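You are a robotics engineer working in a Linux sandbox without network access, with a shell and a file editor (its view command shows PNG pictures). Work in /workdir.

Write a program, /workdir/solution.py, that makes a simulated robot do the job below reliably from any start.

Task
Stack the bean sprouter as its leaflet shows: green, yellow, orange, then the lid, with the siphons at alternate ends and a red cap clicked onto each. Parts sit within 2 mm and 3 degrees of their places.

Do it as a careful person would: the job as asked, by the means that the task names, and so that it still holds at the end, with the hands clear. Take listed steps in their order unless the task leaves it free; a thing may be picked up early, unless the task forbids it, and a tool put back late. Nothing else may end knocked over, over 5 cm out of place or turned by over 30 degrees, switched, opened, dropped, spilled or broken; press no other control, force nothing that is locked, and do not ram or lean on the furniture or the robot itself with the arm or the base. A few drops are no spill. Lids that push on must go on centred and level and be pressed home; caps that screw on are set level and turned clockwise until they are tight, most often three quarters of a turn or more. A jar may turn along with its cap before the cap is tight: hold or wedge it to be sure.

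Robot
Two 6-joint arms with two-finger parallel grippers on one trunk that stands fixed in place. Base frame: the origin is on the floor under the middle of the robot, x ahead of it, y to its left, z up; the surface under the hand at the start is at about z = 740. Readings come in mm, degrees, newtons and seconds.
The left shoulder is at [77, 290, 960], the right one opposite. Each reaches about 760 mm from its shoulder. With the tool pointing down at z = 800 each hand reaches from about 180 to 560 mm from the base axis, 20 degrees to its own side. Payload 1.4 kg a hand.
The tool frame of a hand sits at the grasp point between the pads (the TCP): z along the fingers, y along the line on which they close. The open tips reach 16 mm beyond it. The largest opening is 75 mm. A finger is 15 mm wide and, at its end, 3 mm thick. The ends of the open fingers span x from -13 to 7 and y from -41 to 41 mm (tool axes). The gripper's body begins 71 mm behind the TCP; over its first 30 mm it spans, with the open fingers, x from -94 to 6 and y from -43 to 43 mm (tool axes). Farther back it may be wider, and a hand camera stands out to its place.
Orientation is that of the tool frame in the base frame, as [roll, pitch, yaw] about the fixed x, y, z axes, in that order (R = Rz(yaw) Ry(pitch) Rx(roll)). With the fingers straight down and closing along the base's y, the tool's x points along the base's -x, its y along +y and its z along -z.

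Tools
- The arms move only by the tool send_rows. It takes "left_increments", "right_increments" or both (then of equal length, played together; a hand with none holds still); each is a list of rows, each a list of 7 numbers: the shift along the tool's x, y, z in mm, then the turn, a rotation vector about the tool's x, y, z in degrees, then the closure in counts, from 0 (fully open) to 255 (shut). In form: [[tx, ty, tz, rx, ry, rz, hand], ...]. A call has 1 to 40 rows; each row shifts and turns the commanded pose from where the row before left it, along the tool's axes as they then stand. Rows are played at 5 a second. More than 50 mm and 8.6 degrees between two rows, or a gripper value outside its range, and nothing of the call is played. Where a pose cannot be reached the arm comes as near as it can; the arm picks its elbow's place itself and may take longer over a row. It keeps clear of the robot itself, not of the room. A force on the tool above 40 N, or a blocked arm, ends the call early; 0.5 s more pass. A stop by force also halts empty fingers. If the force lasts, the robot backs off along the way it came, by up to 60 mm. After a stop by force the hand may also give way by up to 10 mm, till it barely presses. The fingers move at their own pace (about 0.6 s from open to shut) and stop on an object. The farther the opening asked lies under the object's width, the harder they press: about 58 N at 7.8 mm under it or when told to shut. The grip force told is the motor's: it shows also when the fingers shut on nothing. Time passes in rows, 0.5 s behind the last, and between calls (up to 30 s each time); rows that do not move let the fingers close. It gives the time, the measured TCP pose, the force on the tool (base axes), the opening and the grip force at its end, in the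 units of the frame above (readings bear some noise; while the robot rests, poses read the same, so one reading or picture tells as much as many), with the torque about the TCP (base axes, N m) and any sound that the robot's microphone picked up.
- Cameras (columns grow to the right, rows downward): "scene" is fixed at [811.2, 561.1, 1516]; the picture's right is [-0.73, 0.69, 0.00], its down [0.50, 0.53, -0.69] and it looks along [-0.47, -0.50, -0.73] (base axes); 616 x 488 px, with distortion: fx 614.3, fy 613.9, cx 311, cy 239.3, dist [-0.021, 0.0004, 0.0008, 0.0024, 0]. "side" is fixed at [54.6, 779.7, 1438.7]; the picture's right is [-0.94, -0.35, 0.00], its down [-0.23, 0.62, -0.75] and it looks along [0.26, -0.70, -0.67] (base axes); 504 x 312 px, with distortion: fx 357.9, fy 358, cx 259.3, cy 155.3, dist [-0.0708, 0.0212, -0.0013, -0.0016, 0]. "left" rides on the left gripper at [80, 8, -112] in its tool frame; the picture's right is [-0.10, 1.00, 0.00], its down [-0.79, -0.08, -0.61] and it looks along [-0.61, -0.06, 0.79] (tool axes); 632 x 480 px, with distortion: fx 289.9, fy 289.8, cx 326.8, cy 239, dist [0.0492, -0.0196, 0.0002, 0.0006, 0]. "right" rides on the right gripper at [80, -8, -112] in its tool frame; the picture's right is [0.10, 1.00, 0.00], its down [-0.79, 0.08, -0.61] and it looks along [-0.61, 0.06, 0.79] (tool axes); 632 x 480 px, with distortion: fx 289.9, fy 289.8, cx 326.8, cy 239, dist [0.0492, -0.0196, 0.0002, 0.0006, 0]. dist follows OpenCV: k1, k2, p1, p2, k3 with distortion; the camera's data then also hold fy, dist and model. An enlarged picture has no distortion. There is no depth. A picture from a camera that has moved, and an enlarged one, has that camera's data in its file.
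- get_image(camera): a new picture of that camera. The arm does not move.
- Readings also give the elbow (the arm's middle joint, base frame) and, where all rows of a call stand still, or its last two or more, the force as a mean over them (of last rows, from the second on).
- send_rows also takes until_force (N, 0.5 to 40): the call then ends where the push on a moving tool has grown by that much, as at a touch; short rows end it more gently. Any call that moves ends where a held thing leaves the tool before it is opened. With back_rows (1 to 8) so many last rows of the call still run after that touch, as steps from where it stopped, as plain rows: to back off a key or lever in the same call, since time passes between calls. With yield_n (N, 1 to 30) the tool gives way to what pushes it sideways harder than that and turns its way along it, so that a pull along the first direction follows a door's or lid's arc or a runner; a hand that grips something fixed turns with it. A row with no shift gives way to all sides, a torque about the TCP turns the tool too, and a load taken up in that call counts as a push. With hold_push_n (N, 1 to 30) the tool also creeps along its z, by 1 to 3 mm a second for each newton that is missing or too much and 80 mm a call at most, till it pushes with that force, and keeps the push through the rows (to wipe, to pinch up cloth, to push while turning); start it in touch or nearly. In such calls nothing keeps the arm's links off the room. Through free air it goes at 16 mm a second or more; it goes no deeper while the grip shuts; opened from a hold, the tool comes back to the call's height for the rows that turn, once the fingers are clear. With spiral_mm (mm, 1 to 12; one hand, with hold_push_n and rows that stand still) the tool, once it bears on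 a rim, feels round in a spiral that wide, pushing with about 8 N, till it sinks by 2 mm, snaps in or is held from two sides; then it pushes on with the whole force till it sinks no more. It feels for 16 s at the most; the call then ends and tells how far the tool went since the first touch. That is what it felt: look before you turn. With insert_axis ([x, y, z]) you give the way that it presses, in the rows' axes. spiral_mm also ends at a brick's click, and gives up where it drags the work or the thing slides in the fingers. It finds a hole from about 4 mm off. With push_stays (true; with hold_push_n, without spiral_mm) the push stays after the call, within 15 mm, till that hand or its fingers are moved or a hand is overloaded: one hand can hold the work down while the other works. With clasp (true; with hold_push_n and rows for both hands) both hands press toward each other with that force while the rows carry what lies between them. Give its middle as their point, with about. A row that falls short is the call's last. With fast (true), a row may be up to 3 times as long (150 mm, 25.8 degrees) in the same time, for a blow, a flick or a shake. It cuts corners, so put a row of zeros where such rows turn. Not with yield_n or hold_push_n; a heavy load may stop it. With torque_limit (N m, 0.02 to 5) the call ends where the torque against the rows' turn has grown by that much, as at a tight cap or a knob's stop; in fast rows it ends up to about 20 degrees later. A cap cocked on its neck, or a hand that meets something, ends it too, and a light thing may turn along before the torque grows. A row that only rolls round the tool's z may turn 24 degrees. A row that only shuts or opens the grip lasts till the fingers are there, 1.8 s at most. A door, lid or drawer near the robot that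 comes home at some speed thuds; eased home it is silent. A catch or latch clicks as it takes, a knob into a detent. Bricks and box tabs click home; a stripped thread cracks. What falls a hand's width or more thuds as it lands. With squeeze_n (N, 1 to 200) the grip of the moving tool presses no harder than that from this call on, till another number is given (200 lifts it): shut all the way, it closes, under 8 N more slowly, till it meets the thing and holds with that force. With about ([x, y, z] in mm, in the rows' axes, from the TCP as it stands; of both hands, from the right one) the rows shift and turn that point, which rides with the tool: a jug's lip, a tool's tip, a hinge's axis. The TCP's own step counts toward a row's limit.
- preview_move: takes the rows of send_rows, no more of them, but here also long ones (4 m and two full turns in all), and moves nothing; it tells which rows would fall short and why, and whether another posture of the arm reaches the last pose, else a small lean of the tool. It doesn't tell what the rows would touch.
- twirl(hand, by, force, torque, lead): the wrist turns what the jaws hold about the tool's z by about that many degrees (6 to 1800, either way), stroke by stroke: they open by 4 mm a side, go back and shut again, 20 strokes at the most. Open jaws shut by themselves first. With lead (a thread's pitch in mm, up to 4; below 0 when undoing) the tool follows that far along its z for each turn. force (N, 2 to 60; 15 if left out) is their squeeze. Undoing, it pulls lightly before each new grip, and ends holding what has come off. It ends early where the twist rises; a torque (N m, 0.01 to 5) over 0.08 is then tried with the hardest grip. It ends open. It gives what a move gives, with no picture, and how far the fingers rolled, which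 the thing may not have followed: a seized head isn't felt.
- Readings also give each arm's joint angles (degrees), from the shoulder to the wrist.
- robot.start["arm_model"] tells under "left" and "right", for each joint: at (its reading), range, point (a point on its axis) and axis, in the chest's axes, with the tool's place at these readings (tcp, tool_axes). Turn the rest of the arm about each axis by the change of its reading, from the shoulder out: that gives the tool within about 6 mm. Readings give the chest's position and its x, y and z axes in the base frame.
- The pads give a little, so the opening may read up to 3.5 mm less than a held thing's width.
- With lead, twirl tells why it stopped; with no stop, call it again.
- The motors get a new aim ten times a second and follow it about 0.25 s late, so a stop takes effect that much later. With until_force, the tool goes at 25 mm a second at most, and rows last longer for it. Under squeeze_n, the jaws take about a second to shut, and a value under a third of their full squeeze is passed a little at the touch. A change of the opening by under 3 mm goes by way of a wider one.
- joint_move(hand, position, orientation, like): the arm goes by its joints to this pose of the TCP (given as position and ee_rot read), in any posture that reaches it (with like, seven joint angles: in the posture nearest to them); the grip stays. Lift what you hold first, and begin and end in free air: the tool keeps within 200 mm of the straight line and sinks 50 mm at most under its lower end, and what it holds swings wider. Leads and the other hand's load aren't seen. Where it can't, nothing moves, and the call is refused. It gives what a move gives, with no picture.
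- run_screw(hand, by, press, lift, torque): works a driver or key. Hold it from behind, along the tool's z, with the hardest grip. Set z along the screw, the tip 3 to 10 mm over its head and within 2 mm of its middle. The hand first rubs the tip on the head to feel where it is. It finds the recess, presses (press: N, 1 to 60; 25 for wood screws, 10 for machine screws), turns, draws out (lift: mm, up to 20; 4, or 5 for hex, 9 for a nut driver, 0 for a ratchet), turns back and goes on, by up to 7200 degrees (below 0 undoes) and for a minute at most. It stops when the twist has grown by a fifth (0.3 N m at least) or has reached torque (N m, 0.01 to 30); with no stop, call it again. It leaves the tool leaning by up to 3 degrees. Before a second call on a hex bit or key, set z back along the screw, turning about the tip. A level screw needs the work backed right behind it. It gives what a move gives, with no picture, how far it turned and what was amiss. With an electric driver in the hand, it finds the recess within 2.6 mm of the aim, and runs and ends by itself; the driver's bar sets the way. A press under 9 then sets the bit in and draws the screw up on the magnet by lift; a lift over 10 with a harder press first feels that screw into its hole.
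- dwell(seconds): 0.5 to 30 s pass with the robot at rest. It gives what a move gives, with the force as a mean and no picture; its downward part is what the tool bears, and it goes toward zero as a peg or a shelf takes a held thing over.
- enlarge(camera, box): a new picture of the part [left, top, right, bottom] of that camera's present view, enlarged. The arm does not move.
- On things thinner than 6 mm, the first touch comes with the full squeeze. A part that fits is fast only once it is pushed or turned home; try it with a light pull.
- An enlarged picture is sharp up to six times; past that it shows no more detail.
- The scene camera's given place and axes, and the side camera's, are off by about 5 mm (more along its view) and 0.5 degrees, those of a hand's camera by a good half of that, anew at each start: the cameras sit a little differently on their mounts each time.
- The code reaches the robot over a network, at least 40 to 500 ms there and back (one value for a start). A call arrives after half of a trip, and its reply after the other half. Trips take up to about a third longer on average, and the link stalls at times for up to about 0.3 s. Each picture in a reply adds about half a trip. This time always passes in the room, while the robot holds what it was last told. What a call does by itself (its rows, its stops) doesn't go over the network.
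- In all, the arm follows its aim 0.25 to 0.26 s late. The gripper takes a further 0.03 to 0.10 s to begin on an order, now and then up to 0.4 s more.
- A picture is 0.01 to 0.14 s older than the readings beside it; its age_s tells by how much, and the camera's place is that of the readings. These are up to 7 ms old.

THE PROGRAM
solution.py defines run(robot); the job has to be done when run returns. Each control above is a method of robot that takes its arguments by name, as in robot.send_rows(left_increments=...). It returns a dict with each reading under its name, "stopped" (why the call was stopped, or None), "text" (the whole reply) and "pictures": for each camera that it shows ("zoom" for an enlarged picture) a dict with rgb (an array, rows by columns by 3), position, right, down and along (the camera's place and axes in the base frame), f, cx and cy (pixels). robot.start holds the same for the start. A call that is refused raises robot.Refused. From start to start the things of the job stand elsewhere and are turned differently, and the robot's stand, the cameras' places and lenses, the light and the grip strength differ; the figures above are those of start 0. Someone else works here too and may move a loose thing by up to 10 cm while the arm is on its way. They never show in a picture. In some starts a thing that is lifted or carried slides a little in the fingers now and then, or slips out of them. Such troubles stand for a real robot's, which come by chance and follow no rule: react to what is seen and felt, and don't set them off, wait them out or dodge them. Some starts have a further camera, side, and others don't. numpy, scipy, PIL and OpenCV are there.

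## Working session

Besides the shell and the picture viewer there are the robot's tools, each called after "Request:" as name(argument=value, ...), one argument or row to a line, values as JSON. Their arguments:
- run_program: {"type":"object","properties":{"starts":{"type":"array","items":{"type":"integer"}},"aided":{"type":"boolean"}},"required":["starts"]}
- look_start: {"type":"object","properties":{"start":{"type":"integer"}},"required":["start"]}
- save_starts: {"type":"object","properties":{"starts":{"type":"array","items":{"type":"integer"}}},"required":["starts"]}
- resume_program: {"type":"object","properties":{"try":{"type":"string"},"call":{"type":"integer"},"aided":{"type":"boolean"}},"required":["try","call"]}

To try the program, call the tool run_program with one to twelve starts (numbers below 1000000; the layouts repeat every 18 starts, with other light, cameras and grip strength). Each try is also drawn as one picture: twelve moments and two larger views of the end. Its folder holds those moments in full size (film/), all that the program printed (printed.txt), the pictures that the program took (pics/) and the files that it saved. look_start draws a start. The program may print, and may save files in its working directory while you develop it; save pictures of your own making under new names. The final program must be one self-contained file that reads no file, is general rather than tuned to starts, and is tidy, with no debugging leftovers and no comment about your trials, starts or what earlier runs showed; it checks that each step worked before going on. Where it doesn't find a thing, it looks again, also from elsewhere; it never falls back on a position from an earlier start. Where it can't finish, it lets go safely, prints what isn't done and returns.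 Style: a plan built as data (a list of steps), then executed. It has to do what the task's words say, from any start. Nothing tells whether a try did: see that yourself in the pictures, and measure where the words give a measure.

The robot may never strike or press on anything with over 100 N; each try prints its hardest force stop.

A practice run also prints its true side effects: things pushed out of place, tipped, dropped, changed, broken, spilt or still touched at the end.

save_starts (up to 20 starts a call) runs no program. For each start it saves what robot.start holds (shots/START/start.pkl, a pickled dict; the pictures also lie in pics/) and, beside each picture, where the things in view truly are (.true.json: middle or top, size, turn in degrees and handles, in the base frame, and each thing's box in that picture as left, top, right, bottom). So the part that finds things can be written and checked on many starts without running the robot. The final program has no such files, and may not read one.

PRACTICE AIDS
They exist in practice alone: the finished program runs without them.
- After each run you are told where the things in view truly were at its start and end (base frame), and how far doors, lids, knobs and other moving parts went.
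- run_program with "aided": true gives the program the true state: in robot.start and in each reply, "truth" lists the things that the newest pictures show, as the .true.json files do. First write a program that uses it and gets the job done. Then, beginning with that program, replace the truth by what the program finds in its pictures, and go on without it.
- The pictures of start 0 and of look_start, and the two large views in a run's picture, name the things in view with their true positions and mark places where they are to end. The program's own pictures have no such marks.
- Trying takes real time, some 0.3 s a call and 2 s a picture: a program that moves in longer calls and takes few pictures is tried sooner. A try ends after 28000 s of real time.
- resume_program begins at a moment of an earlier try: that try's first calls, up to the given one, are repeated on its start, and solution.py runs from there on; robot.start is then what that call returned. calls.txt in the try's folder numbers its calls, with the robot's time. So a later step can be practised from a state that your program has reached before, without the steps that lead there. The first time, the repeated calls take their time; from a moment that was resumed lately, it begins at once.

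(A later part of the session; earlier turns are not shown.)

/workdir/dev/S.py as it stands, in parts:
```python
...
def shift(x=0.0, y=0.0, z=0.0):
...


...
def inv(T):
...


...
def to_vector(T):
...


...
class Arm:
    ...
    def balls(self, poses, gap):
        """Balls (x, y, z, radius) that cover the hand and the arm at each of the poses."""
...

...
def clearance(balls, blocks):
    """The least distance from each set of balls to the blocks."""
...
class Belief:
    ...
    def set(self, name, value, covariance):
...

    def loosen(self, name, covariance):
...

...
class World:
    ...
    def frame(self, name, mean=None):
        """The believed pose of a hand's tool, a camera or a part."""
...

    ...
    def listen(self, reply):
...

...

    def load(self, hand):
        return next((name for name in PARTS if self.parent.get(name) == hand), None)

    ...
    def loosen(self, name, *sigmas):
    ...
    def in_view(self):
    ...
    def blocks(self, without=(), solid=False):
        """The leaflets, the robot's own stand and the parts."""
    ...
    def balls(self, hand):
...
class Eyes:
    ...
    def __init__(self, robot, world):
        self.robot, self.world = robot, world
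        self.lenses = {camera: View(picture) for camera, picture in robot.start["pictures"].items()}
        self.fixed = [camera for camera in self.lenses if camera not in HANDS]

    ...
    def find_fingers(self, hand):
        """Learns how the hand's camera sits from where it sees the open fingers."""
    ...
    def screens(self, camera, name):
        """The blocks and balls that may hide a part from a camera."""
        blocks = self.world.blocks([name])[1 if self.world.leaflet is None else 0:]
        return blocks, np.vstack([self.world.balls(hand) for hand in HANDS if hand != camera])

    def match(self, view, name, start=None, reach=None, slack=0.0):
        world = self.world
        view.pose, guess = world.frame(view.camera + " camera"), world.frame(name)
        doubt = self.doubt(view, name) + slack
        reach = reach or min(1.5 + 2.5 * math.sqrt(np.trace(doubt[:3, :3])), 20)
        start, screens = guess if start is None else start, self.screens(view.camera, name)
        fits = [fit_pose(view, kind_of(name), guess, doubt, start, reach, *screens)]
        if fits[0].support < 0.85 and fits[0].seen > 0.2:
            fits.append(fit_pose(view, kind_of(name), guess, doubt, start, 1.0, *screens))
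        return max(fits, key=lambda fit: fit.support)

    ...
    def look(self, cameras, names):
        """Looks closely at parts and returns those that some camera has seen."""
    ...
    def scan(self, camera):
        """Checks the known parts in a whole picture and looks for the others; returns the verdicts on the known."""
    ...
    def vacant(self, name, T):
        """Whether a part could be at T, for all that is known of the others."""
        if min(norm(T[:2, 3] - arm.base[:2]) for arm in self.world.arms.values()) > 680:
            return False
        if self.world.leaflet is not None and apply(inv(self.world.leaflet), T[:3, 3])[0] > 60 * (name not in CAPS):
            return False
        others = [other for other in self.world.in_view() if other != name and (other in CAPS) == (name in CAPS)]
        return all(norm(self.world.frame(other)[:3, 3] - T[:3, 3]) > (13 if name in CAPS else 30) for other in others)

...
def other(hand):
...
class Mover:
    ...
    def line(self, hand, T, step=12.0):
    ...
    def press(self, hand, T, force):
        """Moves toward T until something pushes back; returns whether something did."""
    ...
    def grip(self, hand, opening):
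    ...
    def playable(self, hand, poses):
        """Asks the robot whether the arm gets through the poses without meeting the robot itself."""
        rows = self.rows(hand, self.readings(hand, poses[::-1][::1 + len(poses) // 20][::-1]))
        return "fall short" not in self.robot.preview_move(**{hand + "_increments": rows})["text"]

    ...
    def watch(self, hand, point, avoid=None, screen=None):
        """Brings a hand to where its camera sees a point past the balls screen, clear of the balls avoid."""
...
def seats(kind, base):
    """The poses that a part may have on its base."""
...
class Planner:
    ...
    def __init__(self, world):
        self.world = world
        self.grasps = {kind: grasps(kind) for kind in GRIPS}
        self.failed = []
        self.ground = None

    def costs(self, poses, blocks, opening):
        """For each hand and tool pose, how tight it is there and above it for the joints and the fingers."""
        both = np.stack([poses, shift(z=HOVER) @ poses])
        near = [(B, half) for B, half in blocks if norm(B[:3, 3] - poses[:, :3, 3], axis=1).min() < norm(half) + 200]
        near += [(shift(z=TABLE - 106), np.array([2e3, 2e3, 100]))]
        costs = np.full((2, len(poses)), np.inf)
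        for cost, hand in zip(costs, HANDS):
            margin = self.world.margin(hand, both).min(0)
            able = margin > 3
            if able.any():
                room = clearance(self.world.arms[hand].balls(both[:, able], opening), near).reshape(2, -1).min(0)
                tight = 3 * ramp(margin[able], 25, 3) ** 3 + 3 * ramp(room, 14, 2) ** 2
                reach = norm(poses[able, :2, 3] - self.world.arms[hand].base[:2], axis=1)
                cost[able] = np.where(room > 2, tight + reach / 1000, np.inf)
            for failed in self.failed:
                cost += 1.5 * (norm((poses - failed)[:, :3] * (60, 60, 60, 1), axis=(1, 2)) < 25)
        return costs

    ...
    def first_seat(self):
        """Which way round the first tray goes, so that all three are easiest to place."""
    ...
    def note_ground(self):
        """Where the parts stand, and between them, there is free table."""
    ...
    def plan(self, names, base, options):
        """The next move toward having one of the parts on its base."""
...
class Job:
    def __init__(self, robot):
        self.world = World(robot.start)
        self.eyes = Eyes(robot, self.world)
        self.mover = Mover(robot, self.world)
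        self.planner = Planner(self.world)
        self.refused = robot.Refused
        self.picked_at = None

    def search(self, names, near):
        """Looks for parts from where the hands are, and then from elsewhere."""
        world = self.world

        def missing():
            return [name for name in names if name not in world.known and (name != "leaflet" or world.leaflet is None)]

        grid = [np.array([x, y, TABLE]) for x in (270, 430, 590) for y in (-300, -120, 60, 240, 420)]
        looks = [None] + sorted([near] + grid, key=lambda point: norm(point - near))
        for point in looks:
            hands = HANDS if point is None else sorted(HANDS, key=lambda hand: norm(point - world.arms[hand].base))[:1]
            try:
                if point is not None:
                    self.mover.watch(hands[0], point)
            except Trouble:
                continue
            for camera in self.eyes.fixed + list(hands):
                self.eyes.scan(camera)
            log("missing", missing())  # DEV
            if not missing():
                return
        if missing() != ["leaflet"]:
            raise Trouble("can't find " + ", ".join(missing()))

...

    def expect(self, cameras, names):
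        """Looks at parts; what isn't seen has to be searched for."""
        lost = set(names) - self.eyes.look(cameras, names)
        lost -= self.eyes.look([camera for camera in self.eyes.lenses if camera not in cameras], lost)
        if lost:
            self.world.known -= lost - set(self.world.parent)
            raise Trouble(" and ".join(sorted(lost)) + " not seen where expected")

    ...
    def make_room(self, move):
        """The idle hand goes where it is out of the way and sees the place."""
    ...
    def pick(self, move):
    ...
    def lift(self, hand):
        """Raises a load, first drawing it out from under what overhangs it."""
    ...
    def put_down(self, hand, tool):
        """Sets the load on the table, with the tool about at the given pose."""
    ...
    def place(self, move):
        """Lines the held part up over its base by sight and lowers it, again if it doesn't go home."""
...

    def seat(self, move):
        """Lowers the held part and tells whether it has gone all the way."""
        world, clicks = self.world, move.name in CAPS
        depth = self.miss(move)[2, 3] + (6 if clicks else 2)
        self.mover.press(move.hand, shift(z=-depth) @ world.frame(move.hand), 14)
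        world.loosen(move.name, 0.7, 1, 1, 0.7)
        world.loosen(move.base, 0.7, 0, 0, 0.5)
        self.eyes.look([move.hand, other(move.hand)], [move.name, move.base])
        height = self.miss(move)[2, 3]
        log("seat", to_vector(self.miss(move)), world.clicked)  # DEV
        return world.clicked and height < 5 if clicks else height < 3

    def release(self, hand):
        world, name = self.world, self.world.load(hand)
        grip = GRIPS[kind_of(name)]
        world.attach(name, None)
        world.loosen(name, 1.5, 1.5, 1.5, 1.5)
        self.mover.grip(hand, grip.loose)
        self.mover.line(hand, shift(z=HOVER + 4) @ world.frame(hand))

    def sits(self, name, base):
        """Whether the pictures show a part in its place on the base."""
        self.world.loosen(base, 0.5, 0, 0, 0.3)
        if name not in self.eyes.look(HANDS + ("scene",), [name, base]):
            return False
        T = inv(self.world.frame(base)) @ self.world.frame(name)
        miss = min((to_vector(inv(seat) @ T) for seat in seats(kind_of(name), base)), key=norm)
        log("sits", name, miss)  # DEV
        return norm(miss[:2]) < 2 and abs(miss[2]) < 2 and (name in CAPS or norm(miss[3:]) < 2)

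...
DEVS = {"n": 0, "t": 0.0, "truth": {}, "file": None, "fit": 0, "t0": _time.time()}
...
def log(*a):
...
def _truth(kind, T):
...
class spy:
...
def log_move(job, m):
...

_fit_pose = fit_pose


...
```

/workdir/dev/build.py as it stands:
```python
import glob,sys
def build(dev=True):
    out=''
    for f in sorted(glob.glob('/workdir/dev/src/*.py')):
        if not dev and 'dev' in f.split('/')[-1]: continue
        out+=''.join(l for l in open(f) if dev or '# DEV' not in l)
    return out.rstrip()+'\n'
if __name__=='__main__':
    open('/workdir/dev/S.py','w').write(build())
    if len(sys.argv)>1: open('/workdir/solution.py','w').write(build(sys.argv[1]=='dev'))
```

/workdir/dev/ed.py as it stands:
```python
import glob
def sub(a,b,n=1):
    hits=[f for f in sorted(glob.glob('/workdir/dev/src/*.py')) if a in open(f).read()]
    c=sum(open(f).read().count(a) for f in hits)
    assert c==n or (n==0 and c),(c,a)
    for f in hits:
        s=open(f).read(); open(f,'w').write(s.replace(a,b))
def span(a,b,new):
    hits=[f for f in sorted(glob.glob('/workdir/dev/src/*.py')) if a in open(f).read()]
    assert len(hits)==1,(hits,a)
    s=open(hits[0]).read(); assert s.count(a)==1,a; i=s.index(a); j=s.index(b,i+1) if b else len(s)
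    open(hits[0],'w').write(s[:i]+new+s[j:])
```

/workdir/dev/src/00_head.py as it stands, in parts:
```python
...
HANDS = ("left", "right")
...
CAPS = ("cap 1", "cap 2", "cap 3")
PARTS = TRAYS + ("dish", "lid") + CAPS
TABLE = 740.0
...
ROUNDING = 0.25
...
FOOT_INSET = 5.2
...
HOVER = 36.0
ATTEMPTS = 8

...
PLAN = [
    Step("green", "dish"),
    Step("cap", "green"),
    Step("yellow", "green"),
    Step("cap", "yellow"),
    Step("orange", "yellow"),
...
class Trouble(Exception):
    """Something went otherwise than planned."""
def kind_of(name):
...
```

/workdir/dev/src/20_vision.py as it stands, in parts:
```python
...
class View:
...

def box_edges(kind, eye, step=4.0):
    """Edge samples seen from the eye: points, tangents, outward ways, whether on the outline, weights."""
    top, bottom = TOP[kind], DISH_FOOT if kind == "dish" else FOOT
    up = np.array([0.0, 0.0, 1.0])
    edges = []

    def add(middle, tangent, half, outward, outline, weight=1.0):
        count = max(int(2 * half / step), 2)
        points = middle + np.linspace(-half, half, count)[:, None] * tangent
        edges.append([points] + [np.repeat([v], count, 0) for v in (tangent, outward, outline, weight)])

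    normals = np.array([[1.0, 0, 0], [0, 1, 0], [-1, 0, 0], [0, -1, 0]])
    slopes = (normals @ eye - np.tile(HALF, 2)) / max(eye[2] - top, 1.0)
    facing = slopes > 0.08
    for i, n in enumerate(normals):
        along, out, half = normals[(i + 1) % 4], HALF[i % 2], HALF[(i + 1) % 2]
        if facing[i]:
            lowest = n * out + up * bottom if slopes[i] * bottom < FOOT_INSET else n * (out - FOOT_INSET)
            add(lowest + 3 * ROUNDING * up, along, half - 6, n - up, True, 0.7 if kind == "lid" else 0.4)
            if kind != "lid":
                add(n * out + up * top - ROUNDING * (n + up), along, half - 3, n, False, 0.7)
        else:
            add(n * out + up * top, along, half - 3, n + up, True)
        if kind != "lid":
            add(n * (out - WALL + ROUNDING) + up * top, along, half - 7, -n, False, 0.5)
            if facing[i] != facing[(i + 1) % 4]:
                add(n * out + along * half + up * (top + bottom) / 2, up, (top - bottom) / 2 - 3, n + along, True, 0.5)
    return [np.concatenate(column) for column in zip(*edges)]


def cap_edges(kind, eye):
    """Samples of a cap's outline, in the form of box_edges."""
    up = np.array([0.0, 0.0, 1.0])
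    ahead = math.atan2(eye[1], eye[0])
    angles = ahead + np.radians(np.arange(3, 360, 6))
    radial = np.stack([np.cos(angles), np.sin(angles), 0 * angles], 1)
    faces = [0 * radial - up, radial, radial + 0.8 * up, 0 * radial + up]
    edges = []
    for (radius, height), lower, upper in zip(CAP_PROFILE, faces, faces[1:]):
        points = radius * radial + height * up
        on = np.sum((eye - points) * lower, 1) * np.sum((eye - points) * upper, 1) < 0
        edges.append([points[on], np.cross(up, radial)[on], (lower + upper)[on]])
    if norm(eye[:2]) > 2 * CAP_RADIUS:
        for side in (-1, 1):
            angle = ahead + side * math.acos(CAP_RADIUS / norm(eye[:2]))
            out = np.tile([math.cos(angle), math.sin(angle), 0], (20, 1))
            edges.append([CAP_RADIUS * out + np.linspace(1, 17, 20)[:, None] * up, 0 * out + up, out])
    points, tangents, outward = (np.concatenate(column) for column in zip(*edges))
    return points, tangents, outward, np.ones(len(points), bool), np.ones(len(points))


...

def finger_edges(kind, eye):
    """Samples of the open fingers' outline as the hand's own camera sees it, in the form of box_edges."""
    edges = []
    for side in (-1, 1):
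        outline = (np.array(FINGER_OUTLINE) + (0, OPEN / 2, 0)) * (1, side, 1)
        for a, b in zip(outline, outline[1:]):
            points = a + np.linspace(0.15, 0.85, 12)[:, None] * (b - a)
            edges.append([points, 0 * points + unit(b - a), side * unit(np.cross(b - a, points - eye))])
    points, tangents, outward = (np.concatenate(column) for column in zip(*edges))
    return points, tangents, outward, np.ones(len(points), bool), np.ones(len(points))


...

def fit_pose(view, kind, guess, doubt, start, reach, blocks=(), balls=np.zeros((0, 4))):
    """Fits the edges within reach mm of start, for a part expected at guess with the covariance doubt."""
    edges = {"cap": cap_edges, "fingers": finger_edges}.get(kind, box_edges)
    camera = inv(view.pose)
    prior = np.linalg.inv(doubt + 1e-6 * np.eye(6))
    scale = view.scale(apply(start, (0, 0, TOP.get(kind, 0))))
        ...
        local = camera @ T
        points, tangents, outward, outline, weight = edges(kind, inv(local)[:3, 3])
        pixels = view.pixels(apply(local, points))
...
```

View /workdir/pics/a.png

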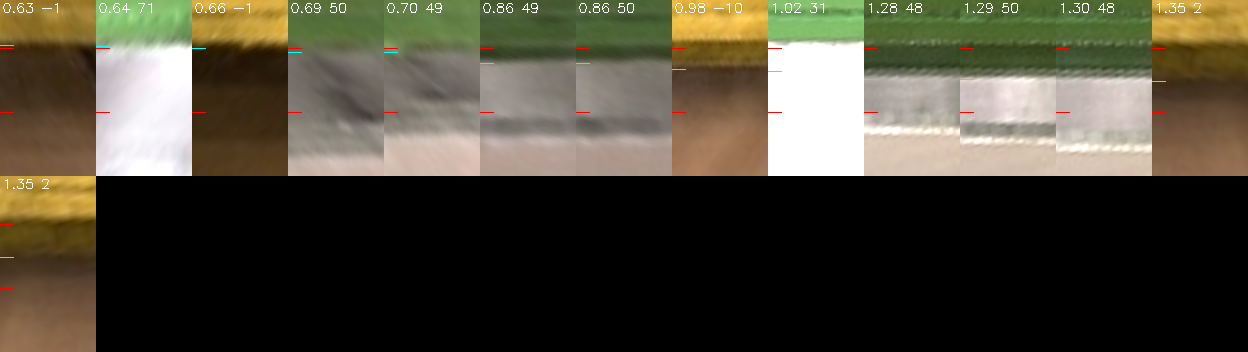

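```bash
cd /workdir/dev && python3 - <<'EOF'
from ed import *
sub('def box_edges(kind, eye, step=4.0):','def box_edges(eye, kind, seated):')
sub('count = max(int(2 * half / step), 2)','count = int(half / 2)')
sub('def cap_edges(kind, eye):','def cap_edges(eye):')
sub('def finger_edges(kind, eye):','def finger_edges(eye):')
sub('''            lowest = n * out + up * bottom if slopes[i] * bottom < FOOT_INSET else n * (out - FOOT_INSET)
            add(lowest + 3 * ROUNDING * up,''','''            lowest = n * out + up * bottom if seated or slopes[i] * bottom < FOOT_INSET else n * (out - FOOT_INSET)
            add(lowest + 2.5 * ROUNDING * up,''')
sub('blocks=(), balls=np.zeros((0, 4))):','blocks=(), balls=np.zeros((0, 4)), seated=False):')
sub('.get(kind, box_edges)','.get(kind, lambda eye: box_edges(eye, kind, seated))')
sub('edges(kind, inv(local)[:3, 3])','edges(inv(local)[:3, 3])')
sub('''        start, screens = guess if start is None else start, self.screens(view.camera, name)
        fits = [fit_pose(view, kind_of(name), guess, doubt, start, reach, *screens)]
        if fits[0].support < 0.85 and fits[0].seen > 0.2:
            fits.append(fit_pose(view, kind_of(name), guess, doubt, start, 1.0, *screens))
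''','''        start, fits = guess if start is None else start, []
        for width in (reach, 1.0):
            fits.append(fit_pose(view, kind_of(name), guess, doubt, start, width,
                                 *self.screens(view.camera, name), name in world.base_of))
            if fits[0].support > 0.85 or fits[0].seen < 0.2:
                break
''')
sub('''        return blocks, np.vstack([self.world.balls(hand) for hand in HANDS if hand != camera])''',
'''        return blocks, np.vstack([self.world.balls(hand) for hand in HANDS if hand != camera]) * (1, 1, 1, 1.2)''')
EOF
python3 build.py dev; ls ../runs/014_start1/film | head -20; cat ../runs/011_start0/printed.txt ../runs/012_start0/printed.txt ../runs/013_start0/printed.txt | cut -c1-150; grep -c . ../runs/01[123]_start0/calls.txt
```

```text
00_0s.png
01_15s.png
02_32s.png
03_53s.png
04_78s.png
05_100s.png
06_117s.png
07_149s.png
08_181s.png
09_226s.png
10_264s.png
11_324s.png
cap onto green: cap 2 not seen where expected
cap onto green: cap 1 has left the fingers
cap onto green: cap 1 has left the fingers
Giving up: too many attempts
Not done: cap onto green
Not done: yellow onto green
Not done: cap onto yellow
Not done: orange onto yellow
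Not done: cap onto orange
Not done: lid onto orange
(0, 0, 0)
    [253.0, 108.0, 751.0] 77.0 0 [252.8, 102.3, 763.6] 14.7 58.3
    [253.0, 109.0, 753.0] 77.0 0 [253.2, 103.5, 765.9] 14.7 58.1
    [253.0, 109.0, 756.0] 77.0 0 [253.2, 103.8, 769.5] 14.7 57.9
(-1.5, 0, 0)
    [254.0, 109.0, 751.0] 97.0 0 [254.6, 102.3, 762.5] 14.5 57.8
    [254.0, 109.0, 753.0] 97.0 0 [254.4, 102.5, 765.8] 14.5 57.4
    [254.0, 109.0, 757.0] 97.0 0 [254.5, 102.2, 769.2] 14.5 57.4
(-3.5, 0, 0)
    [254.0, 111.0, 751.0] 96.0 2 [256.0, 100.2, 762.4] 14.5 57.6
    [254.0, 111.0, 753.0] 96.0 2 [255.9, 100.5, 765.7] 14.5 57.9
    [254.0, 111.0, 757.0] 96.0 2 [255.6, 100.4, 769.0] 14.5 58.0
(2, 0, 0)
    [253.0, 110.0, 751.0] 95.0 1 [252.5, 105.0, 762.5] 14.4 57.9
    [252.0, 111.0, 752.0] 95.0 1 [252.2, 105.5, 764.4] 14.4 58.0
    [253.0, 110.0, 757.0] 95.0 1 [252.7, 104.6, 769.2] 14.4 57.7
(0, 0, 3)
    [253.0, 111.0, 751.0] 95.0 1 [253.5, 103.6, 759.2] 14.7 58.4
    [253.0, 111.0, 753.0] 95.0 1 [253.6, 103.7, 762.3] 14.7 57.7
    [254.0, 110.0, 757.0] 95.0 1 [254.2, 102.9, 765.9] 14.7 58.1
(4, 0, 3)
    [253.0, 110.0, 751.0] 95.0 0 [251.3, 106.7, 758.0] 14.5 58.1
    [254.0, 109.0, 754.0] 95.0 0 [252.6, 106.0, 761.9] 14.5 57.7
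    [254.0, 110.0, 758.0] 95.0 0 [252.3, 106.1, 765.9] 14.5 57.7
    [253.0, 108.0, 751.0] 77.0 0 [253.0, 102.5, 763.4] 14.8 57.6
    [253.0, 108.0, 751.0] 77.0 0 [253.0, 102.5, 763.4] 14.8 57.8
    [253.0, 108.0, 753.0] 77.0 0 [253.2, 103.3, 766.0] 14.8 58.0
    [253.0, 109.0, 756.0] 77.0 0 [253.3, 103.9, 769.6] 14.8 58.0
    [253.0, 109.0, 762.0] 77.0 0 [253.4, 104.0, 775.6] 14.8 57.9
    [253.0, 109.0, 768.0] 77.0 0 [253.0, 104.2, 781.4] 14.8 58.1
    [253.0, 109.0, 778.0] 77.0 0 [253.3, 103.6, 791.0] 14.8 58.1
    [255.0, 106.0, 752.0] 76.0 8 [253.8, 103.0, 800.7] 15.2 0.0
STOP stopped in row 1 (left hand): the held thing left the tool; the commanded pose is now the measured one
    [254.0, 108.0, 750.0] 76.0 0 [254.5, 102.8, 805.7] 0.0 40.3
../runs/011_start0/calls.txt:139
../runs/012_start0/calls.txt:173
../runs/013_start0/calls.txt:138
```

```bash
cd /workdir/dev && python3 - <<'EOF'
from ed import *
span('''    def search(self, names, near):''','''    def expect(self''','''    def search(self, found, near):
        """Looks from where the hands are, and then from elsewhere, until found() holds."""
        grid = [np.array([x, y, TABLE]) for x in (270, 430, 590) for y in (-300, -120, 60, 240, 420)]
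        for point in [None] + sorted([near] + grid, key=lambda point: norm(point - near)):
            hands = HANDS
            if point is not None:
                hands = (min(HANDS, key=lambda hand: norm(point - self.world.arms[hand].base)),)
                try:
                    self.mover.watch(hands[0], point)
                except Trouble:
                    continue
            for camera in self.eyes.fixed + hands:
                self.eyes.scan(camera)
            log("missing", set(PARTS) - self.world.known)  # DEV
            if found():
                return

    def require(self, names):
        """Makes sure that at least one of the parts has been found."""
        world = self.world
        if world.known.isdisjoint(names):
            self.search(lambda: not world.known.isdisjoint(names), world.frame(names[0])[:3, 3])
        if world.known.isdisjoint(names):
            raise Trouble(f"can't find {names[0]}")

    def survey(self):
        world = self.world
        for hand in HANDS:
            self.eyes.find_fingers(hand)
        self.search(lambda: world.known == set(PARTS) and world.leaflet is not None, np.array([450, 60, TABLE]))
        if world.known != set(PARTS):
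            raise Trouble("can't find " + ", ".join(sorted(set(PARTS) - world.known)))
        self.planner.note_ground()

    def refresh(self):
        """Checks that the parts are where they were, and looks round for those that aren't."""
        world = self.world
        verdicts = [self.eyes.scan(camera) for camera in HANDS + ("scene",)]
        doubted = [name for name in world.in_view() if not any(verdict.get(name) for verdict in verdicts)
                   and any(verdict.get(name) is False for verdict in verdicts)]
        world.known -= {name for name in doubted if not self.eyes.look(self.eyes.lenses, [name])}
        if world.known != set(PARTS):
            self.search(lambda: True, np.zeros(3))

''')
sub("self.fixed = [camera for camera in self.lenses if camera not in HANDS]","self.fixed = tuple(camera for camera in self.lenses if camera not in HANDS)")
sub("others = [other for other in self.world.in_view() if other != name and","others = [other for other in self.world.known if other != name and")
span('''    def seat(self, move):''','''    def release(self''','''    def seat(self, move):
        """Lowers the held part and tells whether it has gone all the way; a cap that doesn't click is pressed harder."""
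        world = self.world
        for beyond, force in ((5, 14), (12, 25)) if move.name in CAPS else ((2, 14),):
            self.mover.press(move.hand, shift(z=-self.miss(move)[2, 3] - beyond) @ world.frame(move.hand), force)
            if world.clicked and move.name in CAPS:
                return True
            world.loosen(move.name, 0.7, 1, 1, 0.7)
            world.loosen(move.base, 0.7, 0, 0, 0.5)
            self.eyes.look([move.hand, other(move.hand)], [move.name, move.base])
            log("seat", to_vector(self.miss(move)), world.clicked)  # DEV
            if self.miss(move)[2, 3] > (7 if move.name in CAPS else 3):
                return world.clicked and move.name in CAPS
        return True

''')
span('''    def sits(self, name, base):''',None,'''    def offset(self, name, base):
        """How far a part is from its place on a base: across, up, and in degrees."""
        T = inv(self.world.frame(base)) @ self.world.frame(name)
        miss = min((to_vector(inv(seat) @ T) for seat in seats(kind_of(name), base)), key=norm)
        return np.array([norm(miss[:2]), abs(miss[2]), 0 if name in CAPS else norm(miss[3:])])

    def sits(self, name, base):
        """Whether a part is in its place: a cap by its click, or else as the pictures show it."""
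        if name in CAPS and self.world.clicked:
            return True
        if name not in self.world.known or self.offset(name, base).max() > 8:
            return False
        self.world.loosen(base, 0.5, 0, 0, 0.3)
        seen = self.eyes.look(HANDS + self.eyes.fixed, [name, base])
        log_sits(self, name, base)  # DEV
        return name in seen and (self.offset(name, base) < (1.5, 1.8, 2)).all()

    def recover(self):
        """Sets down what is held and draws the hands back."""
        world = self.world
        for hand in HANDS:
            name = world.load(hand)
            if name in CAPS and world.clicked:
                self.release(hand)
            elif name:
                self.put_down(hand, self.picked_at)
            elif clearance(world.balls(hand), world.blocks(solid=True)) < 8 or world.frame(hand)[2, 3] < TABLE + 65:
                self.mover.grip(hand, max(world.arms[hand].opening, 26))
                self.mover.line(hand, shift(z=40) @ world.frame(hand))

    def attempt(self, step, names):
        """Brings one of the parts to its place, or to where it can be grasped for that."""
        self.refresh()
        self.require([step.base])
        self.require(names)
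        options = [self.planner.first_seat()] if step.base == "dish" else seats(step.part, step.base)
        move = self.planner.plan([name for name in names if name in self.world.known], step.base, options)
        log_move(self, move)  # DEV
        self.planner.tried.append(self.world.frame(move.name) @ move.grasp)
        self.make_room(move)
        self.pick(move)
        self.lift(move.hand)
        if move.base is None:
            self.put_down(move.hand, move.seat @ move.grasp)
        else:
            self.place(move)

    def perform(self, step):
        world = self.world
        world.clicked = False
        names = [name for name in PARTS if kind_of(name) == step.part and name not in world.base_of]
        for _ in range(ATTEMPTS):
            try:
                self.recover()
                name = min(names, key=lambda name: self.offset(name, step.base).max())
                if self.sits(name, step.base):
                    return world.join(name, step.base)
                self.attempt(step, names)
            except self.troubles as trouble:
                print(f"{step.part} onto {step.base}: {trouble}")
        raise Trouble("too many attempts")

    def withdraw(self):
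        """Lets go of what is held and takes both hands clear of everything."""
        top = [name for name in self.world.base_of if name not in CAPS][-1:]
        for _ in range(2):
            try:
                self.recover()
                for hand, name in itertools.product(HANDS, top):
                    self.mover.watch(hand, self.world.frame(name)[:3, 3])
                return
            except self.troubles as trouble:
                print(f"withdrawing: {trouble}")


def run(robot):
    robot = spy(robot)  # DEV
    job, remaining = Job(robot), list(PLAN)
    DEVS["job"] = job  # DEV
    try:
        job.survey()
        while remaining:
            job.perform(remaining[0])
            remaining.pop(0)
    except job.troubles as trouble:
        print(f"Giving up: {trouble}")
    job.withdraw()
    for step in remaining:
        print(f"Not done: {step.part} onto {step.base}")
    if not remaining:
        print("The sprouter is stacked.")
''')
sub("self.refused = robot.Refused","self.troubles = (Trouble, robot.Refused)")
sub("self.failed = []","self.tried = []")
sub('''            for failed in self.failed:
                cost += 1.5 * (norm((poses - failed)[:, :3]''','''            for tried in self.tried:
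                cost += 0.6 * (norm((poses - tried)[:, :3]''')
sub('''    def load(self, hand):''','''    def join(self, name, base):
        """Notes a part as placed; a cap, or the tray under another, needs no more watching."""
        self.base_of[name] = base
        self.known.add(name)
        self.covered.add(name if name in CAPS else base)

    def load(self, hand):''')
sub('''        return "fall short" not in self.robot.preview_move(**{hand + "_increments": rows})["text"]''',
'''        reply = self.robot.preview_move(**{hand + "_increments": rows})
        self.world.listen(reply)
        return "fall short" not in reply["text"]''')
sub("ATTEMPTS = 8","ATTEMPTS = 14")
sub('''_fit_pose = fit_pose
''','''def log_sits(job, name, base):
    w = job.world
    log("sits", name, job.offset(name, base), (w.frame(name) - w.frame(base))[:2, 3], _truth(kind_of(name), w.frame(name)), _truth(base, w.frame(base)))


_fit_pose = fit_pose
''')
EOF
python3 build.py dev
```

```text
(no output)
```

Request:
run_program(
  starts=[0,1],
  aided=true,
)

```text
start 0: the program ran to its end; ended at 313 s after 388 calls; force stops 0; side effects: none; picture: runs/015_start0/film.png
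truly, at the start (base frame, mm): sprouter drip dish middle [411.0, 46.0, 763.0], turned 89.0 degrees; green seed tray middle [313.0, 353.0, 762.0], turned 70.0 degrees; yellow seed tray middle [489.0, -167.0, 762.0], turned 112.0 degrees; orange seed tray middle [542.0, 311.0, 762.0], turned -121.0 degrees; sprouter lid middle [301.0, -152.0, 756.0], turned 134.0 degrees; siphon cap middle [316.0, 200.0, 750.0], turned -49.0 degrees; siphon cap middle [266.0, 156.0, 750.0], turned 11.0 degrees; siphon cap middle [253.0, 108.0, 750.0], turned 77.0 degrees; cone disc middle [264.0, -375.0, 771.0], turned -90.0 degrees; cone disc middle [354.0, -375.0, 771.0], turned -90.0 degrees; red sealing ring middle [454.0, -370.0, 761.0], turned -90.0 degrees; cone disc middle [264.0, -470.0, 771.0], turned -90.0 degrees; cone disc middle [354.0, -470.0, 771.0], turned -90.0 degrees; sprouter leaflet middle [690.0, -30.0, 873.0], turned -91.0 degrees; drying board middle [364.0, -470.0, 760.0], turned -90.0 degrees; drum hood middle [454.0, -470.0, 777.0], turned -90.0 degrees
truly, at the end (base frame, mm): sprouter drip dish middle [411.0, 46.0, 763.0], turned 89.0 degrees; green seed tray middle [412.0, 45.0, 800.0], turned -91.0 degrees; yellow seed tray middle [412.0, 46.0, 836.0], turned 89.0 degrees; orange seed tray middle [412.0, 46.0, 872.0], turned -91.0 degrees; sprouter lid middle [413.0, 46.0, 902.0], turned 89.0 degrees; siphon cap middle [412.0, 4.0, 873.0], turned 26.0 degrees; siphon cap middle [411.0, 3.0, 801.0], turned 145.0 degrees; siphon cap middle [413.0, 88.0, 837.0], turned 17.0 degrees; sprouter leaflet middle [690.0, -30.0, 873.0], turned -91.0 degrees; cone disc middle [354.0, -375.0, 771.0], turned -90.0 degrees; red sealing ring middle [454.0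, -370.0, 761.0], turned -90.0 degrees; cone disc middle [264.0, -375.0, 771.0], turned -90.0 degrees
The sprouter is stacked.

start 1: the program ran to its end; ended at 2034 s after 2086 calls; force stops 1, the hardest at 41 N; side effects: none; picture: runs/015_start1/film.png
truly, at the start (base frame, mm): sprouter drip dish middle [476.0, -39.0, 763.0], turned -167.0 degrees; green seed tray middle [293.0, 165.0, 762.0], turned -97.0 degrees; yellow seed tray middle [440.0, -337.0, 762.0], turned 178.0 degrees; orange seed tray middle [485.0, 204.0, 762.0], turned 108.0 degrees; sprouter lid middle [307.0, -167.0, 756.0], turned -95.0 degrees; siphon cap middle [235.0, 60.0, 750.0], turned -2.0 degrees; siphon cap middle [248.0, -13.0, 750.0], turned 37.0 degrees; siphon cap middle [323.0, 7.0, 750.0], turned -93.0 degrees; cone disc middle [264.0, -475.0, 771.0], turned -90.0 degrees; cone disc middle [354.0, -475.0, 771.0], turned -90.0 degrees; red sealing ring middle [454.0, -470.0, 761.0], turned -90.0 degrees; cone disc middle [264.0, -570.0, 771.0], turned -90.0 degrees; cone disc middle [354.0, -570.0, 771.0], turned -90.0 degrees; drying board middle [364.0, -570.0, 760.0], turned -90.0 degrees; drum hood middle [454.0, -570.0, 777.0], turned -90.0 degrees; white parting disc middle [354.0, -665.0, 781.0], turned -90.0 degrees
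truly, at the end (base frame, mm): sprouter drip dish middle [477.0, -38.0, 763.0], turned -167.0 degrees; green seed tray middle [477.0, -38.0, 800.0], turned 13.0 degrees; yellow seed tray middle [477.0, -37.0, 836.0], turned -167.0 degrees; orange seed tray middle [477.0, -37.0, 872.0], turned 13.0 degrees; sprouter lid middle [307.0, -167.0, 756.0], turned -95.0 degrees; sprouter leaflet middle [695.0, -36.0, 873.0], turned -96.0 degrees; red sealing ring middle [454.0, -470.0, 761.0], turned -90.0 degrees
cap onto orange: can't find cap 2
cap onto orange: can't find cap 2
cap onto orange: can't find cap 2
cap onto orange: can't find cap 2
cap onto orange: can't find cap 2
cap onto orange: can't find cap 2
cap onto orange: can't find cap 2
cap onto orange: can't find cap 2
cap onto orange: can't find cap 2
cap onto orange: can't find cap 2
cap onto orange: can't find cap 2
cap onto orange: can't find cap 2
cap onto orange: can't find cap 2
cap onto orange: can't find cap 2
Giving up: too many attempts
Not done: cap onto orange
Not done: lid onto orange
```

```bash
cd /workdir; W=190 dev/lg 15_0 0 9999 'fit#|  rows|grasp miss|preview|siphon' ; W=150 dev/lg 15_1 0 420 'fit#|  rows| miss |preview|siphon' | uniq -f1
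```

```text
11 leaflet scene 0.84 [595.9 -33.8]
16 missing set()
19 MOVE green left cost 0.7 base dish grasp [-1.5 -53.5 37] lean 0 q [-13 29 118 33 90 57] [44 41 87 52 90 -47] to [418.2 47.5 777.9] off [-0.2 0.3 -0.5 0 1.6 2.3]
50 miss [-1.9 1.4 11.3 0.2 0.3 0.3]
53 miss [-0.9 0.6 11.1 0.1 0.2 0.1]
58 miss [-0.7 -0.5 10.3 -0.1 -0.1 0]
61 seat [0.8 0.1 1 0.2 -0.4 -0.1] False
67 sits green [0.8 0.4 0.2] [0.1 -0.8] true [411 45 800] -91 tilt 0 err [4.7 1.4 0.3] true [411 46 763] 89 tilt 0 err [4.6 1.1 -0.1]
70 MOVE cap 2 left cost 1.5 base green grasp [-0.4 1.4 23] lean 0 q [40 25 130 25 90 -35] [34 49 74 57 90 94] to [415.3 4.5 790.2] off [-0.4 0.2 0 0 1.7 2.4]
107 miss [0.3 -1 17.2 -0.3 0.3 0]
116 miss [-0.3 -0.3 16.2 0 0.1 0]
124 MOVE yellow right cost 1.1 base green grasp [-2.9 53.5 36.6] lean 10 q [18 41 95 44 80 -94] [50 47 67 58 84 -40] to [417.8 48.9 814] off [0.7 -0.6 0 -2 -1 -3.2]
153 miss [-1.4 0.1 8.8 0.1 0.2 -0.1]
156 miss [-0.4 -0.5 10.4 0 0.1 -0.1]
159 seat [-0.4 -0.8 1 0 0.2 0] False
165 sits yellow [0.5 0.2 0.1] [0.4 0.3] true [413 45 836] 89 tilt 0 err [6 4.2 0.2] true [412 45 800] -91 tilt 0 err [6.7 3.9 0]
168 MOVE cap 1 left cost 1.5 base yellow grasp [-0.8 1.3 23] lean 0 q [46 29 123 28 90 -14] [36 37 86 57 90 -84] to [419.3 91 826.1] off [-0.5 0.4 -1.1 0.7 1.1 2.3]
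207 miss [-3.1 0.5 15.5 -0.1 0.3 0]
214 miss [-0.1 0.6 16.7 0 0.2 0]
223 miss [0 0 16.5 0.1 -0.1 0]
229 MOVE orange left cost 2.1 base yellow grasp [-73.5 -4.1 36] lean 20 q [-10 61 59 45 77 -39] [28 22 99 41 99 26] to [418.8 49.4 850.1] off [-0.6 0.3 -0.5 0.3 1.6 2.5]
261 miss [1.6 0 11.1 -0.7 -0.2 0.2]
265 miss [0.9 0 11.1 0 -0.2 -0.1]
268 seat [2.1 0 1.9 0.4 0.1 0.1] False
274 sits orange [0 0.3 0.5] [-0.1 0.1] true [413 46 872] -91 tilt 0 err [5.6 4.2 0.4] true [412 45 836] 89 tilt 0 err [6.5 5.1 0.1]
277 MOVE cap 3 left cost 2.2 base orange grasp [-0.1 0 23.1] lean 10 q [16 37 112 41 87 16] [30 40 75 63 80 105] to [418.4 8.2 862.4] off [-0.6 0 -0.3 0.5 1.5 2.5]
312 miss [-0.8 0 17.3 -0.1 0 0]
318 miss [-0.3 0.4 16.9 0 0 0]
327 miss [1.6 0.8 15.3 0.1 0.4 0]
334 miss [0.4 -0.2 17.2 -0.1 -0.2 0]
342 MOVE lid left cost 1.8 base orange grasp [4.1 0 31] lean 20 q [62 56 69 36 96 16] [33 32 76 61 73 -56] to [419 50.4 886.3] off [-0.7 0 -0.3 0.1 1.6 2.5]
372 miss [-2.2 1.4 8.9 0 0.3 -0.3]
375 miss [-0.1 0.8 10.4 0.1 0.3 -0.1]
378 seat [0.2 0.2 0.9 -0.4 0.1 0.3] False
384 sits lid [0.5 0.9 0.3] [0.3 0.5] true [413 46 902] 89 tilt 0 err [5.9 4.8 1.1] true [412 46 872] -91 tilt 0 err [6.7 4.3 0.2]
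388 PRINT The sprouter is stacked.
9 leaflet scene 0.49 [702.1 4.6]
14 leaflet side 0.94 [598.9 -26]
19 missing set()
30 MOVE green left cost 1.1 base dish grasp [-2.9 53.5 36.6] lean 10 q [28 26 122 28 81 -68] [34 58 55 60 97 47] to [475.3 -37.9 778.1] off [2.1 -1.6 
65 seat [0.2 0.4 0.7 0.2 0.3 0.3] False
71 sits green [0.7 0.9 0.2] [0.5 -0.5] true [477 -38 800] 13 tilt 0 err [4 -1.8 0.9] true [476 -39 763] -167 tilt 0 err [4.5 -0.3 0]
74 MOVE cap 3 right cost 2.9 base green grasp [-1.1 -4 22] lean 20 q [55 27 127 8 83 -19] [30 57 58 45 91 2] to [522.1 -30.7 790.7] off [-0.2 3.8 -2.6
162 seat [0.3 0.2 10.5 0.2 0.1 0] False
225 MOVE yellow right cost 1 base green grasp [2.9 53.5 36.6] lean 10 q [-15 36 104 29 88 -11] [25 48 65 57 92 13] to [471.7 -49.6 814.2] off [-0.8 0.
278 seat [-1.1 0 1.8 -1 -0.7 0.1] False
284 sits yellow [1.1 0.4 0.2] [1 0.2] true [478 -39 836] -167 tilt 0 err [-6.4 -11.7 0.5] true [477 -39 800] 13 tilt 0 err [-6.3 -11.9 0.1]
287 MOVE cap 1 right cost 1.6 base yellow grasp [-0.4 -1.4 23] lean 0 q [65 49 86 45 90 -10] [28 44 73 62 90 76] to [430.9 -59.4 826.2] off [-1 0.6 -0
376 seat [0.9 -0.9 13.1 -0.5 0.8 0] False
```

View /workdir/runs/015_start1/film.png

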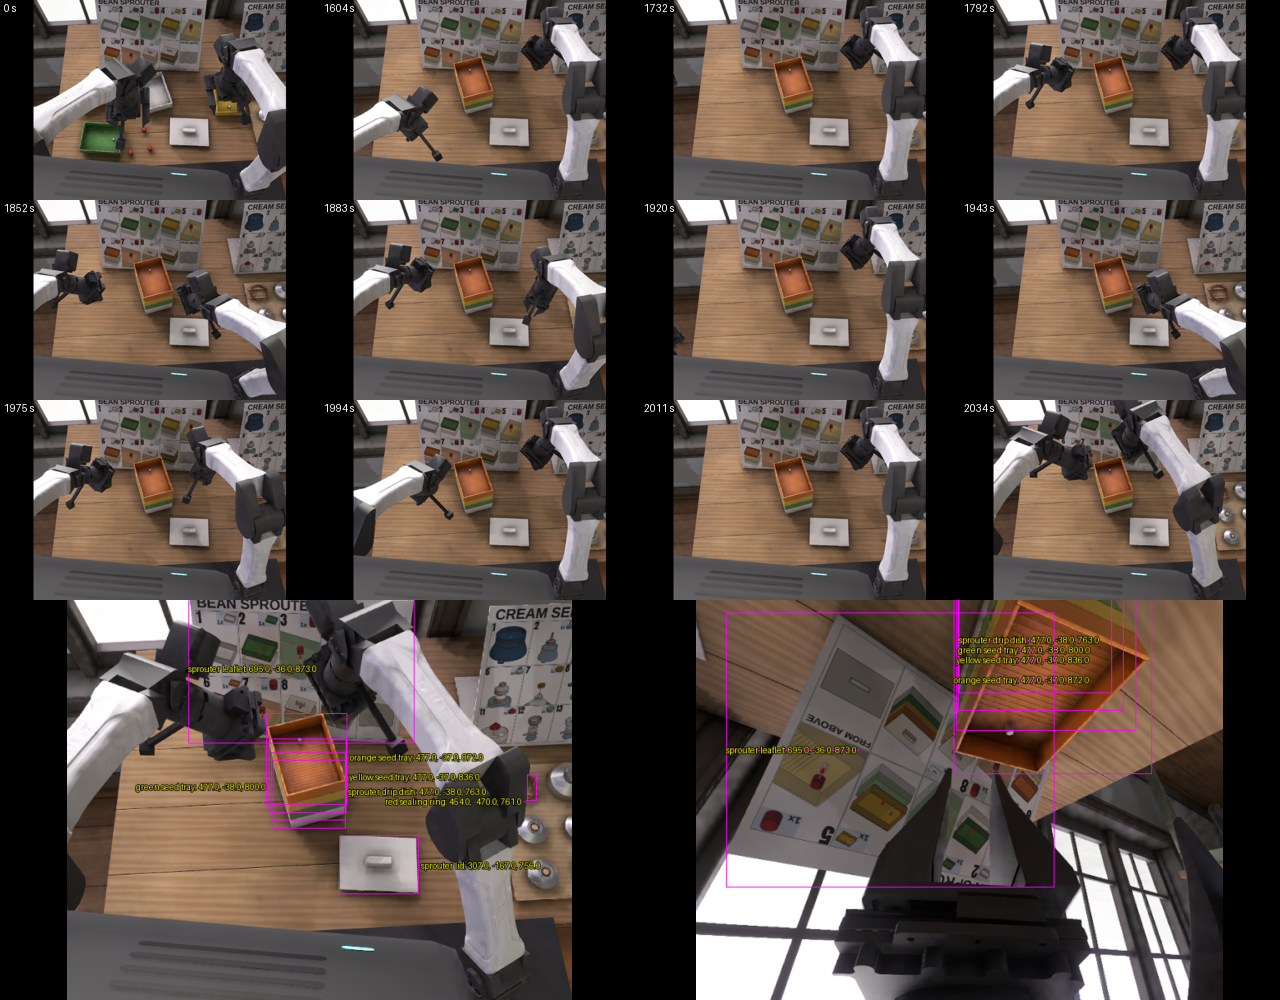

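```bash
cd /workdir && W=150 dev/lg 15_1 74 900 'fit#|  rows|preview|siphon|missing|grasp' | sed -E 's/miss \[(\S+ \S+ \S+).*/(\1)/' | tr '\n' ' ' | sed -E 's/([0-9]+ (MOVE|PRINT|seat|sits))/\n\1/g' | cut -c1-330; echo; grep -E "snap|stopped" runs/015_start1/log.txt | cut -c1-200
```

```text
112 (-2.8 0.3 17.3) 121 (0.7 2.1 18.5) 130 (0 -2.7 14.9) 139 (0.8 1.3 19.3) 148 (0 2.1 19.8) 157 (-0.1 -2.1 14.9) 
162 seat [0.3 0.2 10.5 0.2 0.1 0] False 174 (0.3 -1.3 16.9) 183 (-0.9 -1.2 15.4) 192 (-0.6 -2.2 14.9) 201 (-0.7 -1.7 14.7) 210 (-0.1 1.9 19.8) 219 (-0.8 -0.1 17.1) 259 (-0.3 2 10.7) 266 (-1.3 1.2 11.7) 275 (-0.2 0.5 6) 
278 seat [-1.1 0 1.8 -1 -0.7 0.1] False 
284 sits yellow [1.1 0.4 0.2] [1 0.2] true [478 -39 836] -167 tilt 0 err [-6.4 -11.7 0.5] true [477 -39 800] 13 tilt 0 err [-6.3 -11.9 0.1] 326 (0.8 -0.8 15.9) 335 (-1.7 -0.3 17.9) 344 (-4.1 2 17.1) 353 (-0.5 0.8 16) 362 (-0.2 -0.7 17.1) 371 (1.4 -0.6 14.9) 
376 seat [0.9 -0.9 13.1 -0.5 0.8 0] False 388 (4.7 -3.2 16.7) 397 (-3.3 -0.4 20.1) 405 (-1.6 1.5 16.7) 414 (3.3 -2.6 16.9) 423 (0.7 3.2 17) 432 (-6.5 1.1 18.3) 
437 seat [-0.9 -0.4 12.7 0.2 0 0] False 445 (-2.7 -3.5 19.7) 454 (-1.8 0.1 17.1) 462 (0.4 0 17.1) 
467 seat [-3.2 1.6 1.8 0 1.6 0] False 
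472 seat [-2.4 -1.5 1.8 3.5 1.4 0] False 
484 sits cap 1 [0.3 2.2 0] [-41.1 -8.2] true [437 -47 838] -146 tilt 0 err [-6.6 -12.3 0.4] true [477 -38 836] -167 tilt 0 err [-5.6 -13.3 0] 521 (0.6 -1.7 20.4) 530 (0.9 -1 19.7) 539 (0.3 -0.1 16.4) 592 (0.1 0.3 10.8) 
595 seat [0.4 -0.9 0.6 -0.6 -0.3 0.2] False 
601 sits orange [0.4 0.5 0.4] [0.3 -0.1] true [477 -37 872] 13 tilt 0 err [-5.8 -13.4 0] true [477 -37 836] -167 tilt 0 err [-6 -13.3 -0.5] 
715 PRINT cap onto orange: can't find cap 2 
825 PRINT cap onto orange: can't find cap 2 

[158 159s 184r]   rows right 7 [513.3 -20.9 829. ] F [-3.4 -2.9 -0.4] gap 14.7 stopped in row 6 (right hand): the force on the tool changed by as much as was asked; the commanded pose now lies on the 
[220 215s 250r]   rows right 8 [513.2 -20.6 818.8] F [1.  1.8 0.8] gap 14.7  snap
[372 374s 408r]   rows right 7 [429.5 -39.2 865.5] F [-3.  -2.2  1.9] gap 14.5 stopped in row 6 (right hand): the force on the tool changed by as much as was asked; the commanded pose now lies on the 
[433 429s 475r]   rows right 8 [434.2 -32.5 865.8] F [-2.7 -2.5  1.6] gap 14.5 stopped in row 7 (right hand): the force on the tool changed by as much as was asked; the commanded pose now lies on the 
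[513 511s 572r]   rows right 1 [432.7 -35.3 872.9] F [ 2.   1.5 10.2] gap 14.6  snap
[540 535s 610r]   rows right 8 [428.3 -33.3 871.2] F [-1.9 -3.1 13.7] gap 14.6 stopped in row 6 (right hand): the force on the tool passed its limit at 41 N (the readings are from after the stop); the
```

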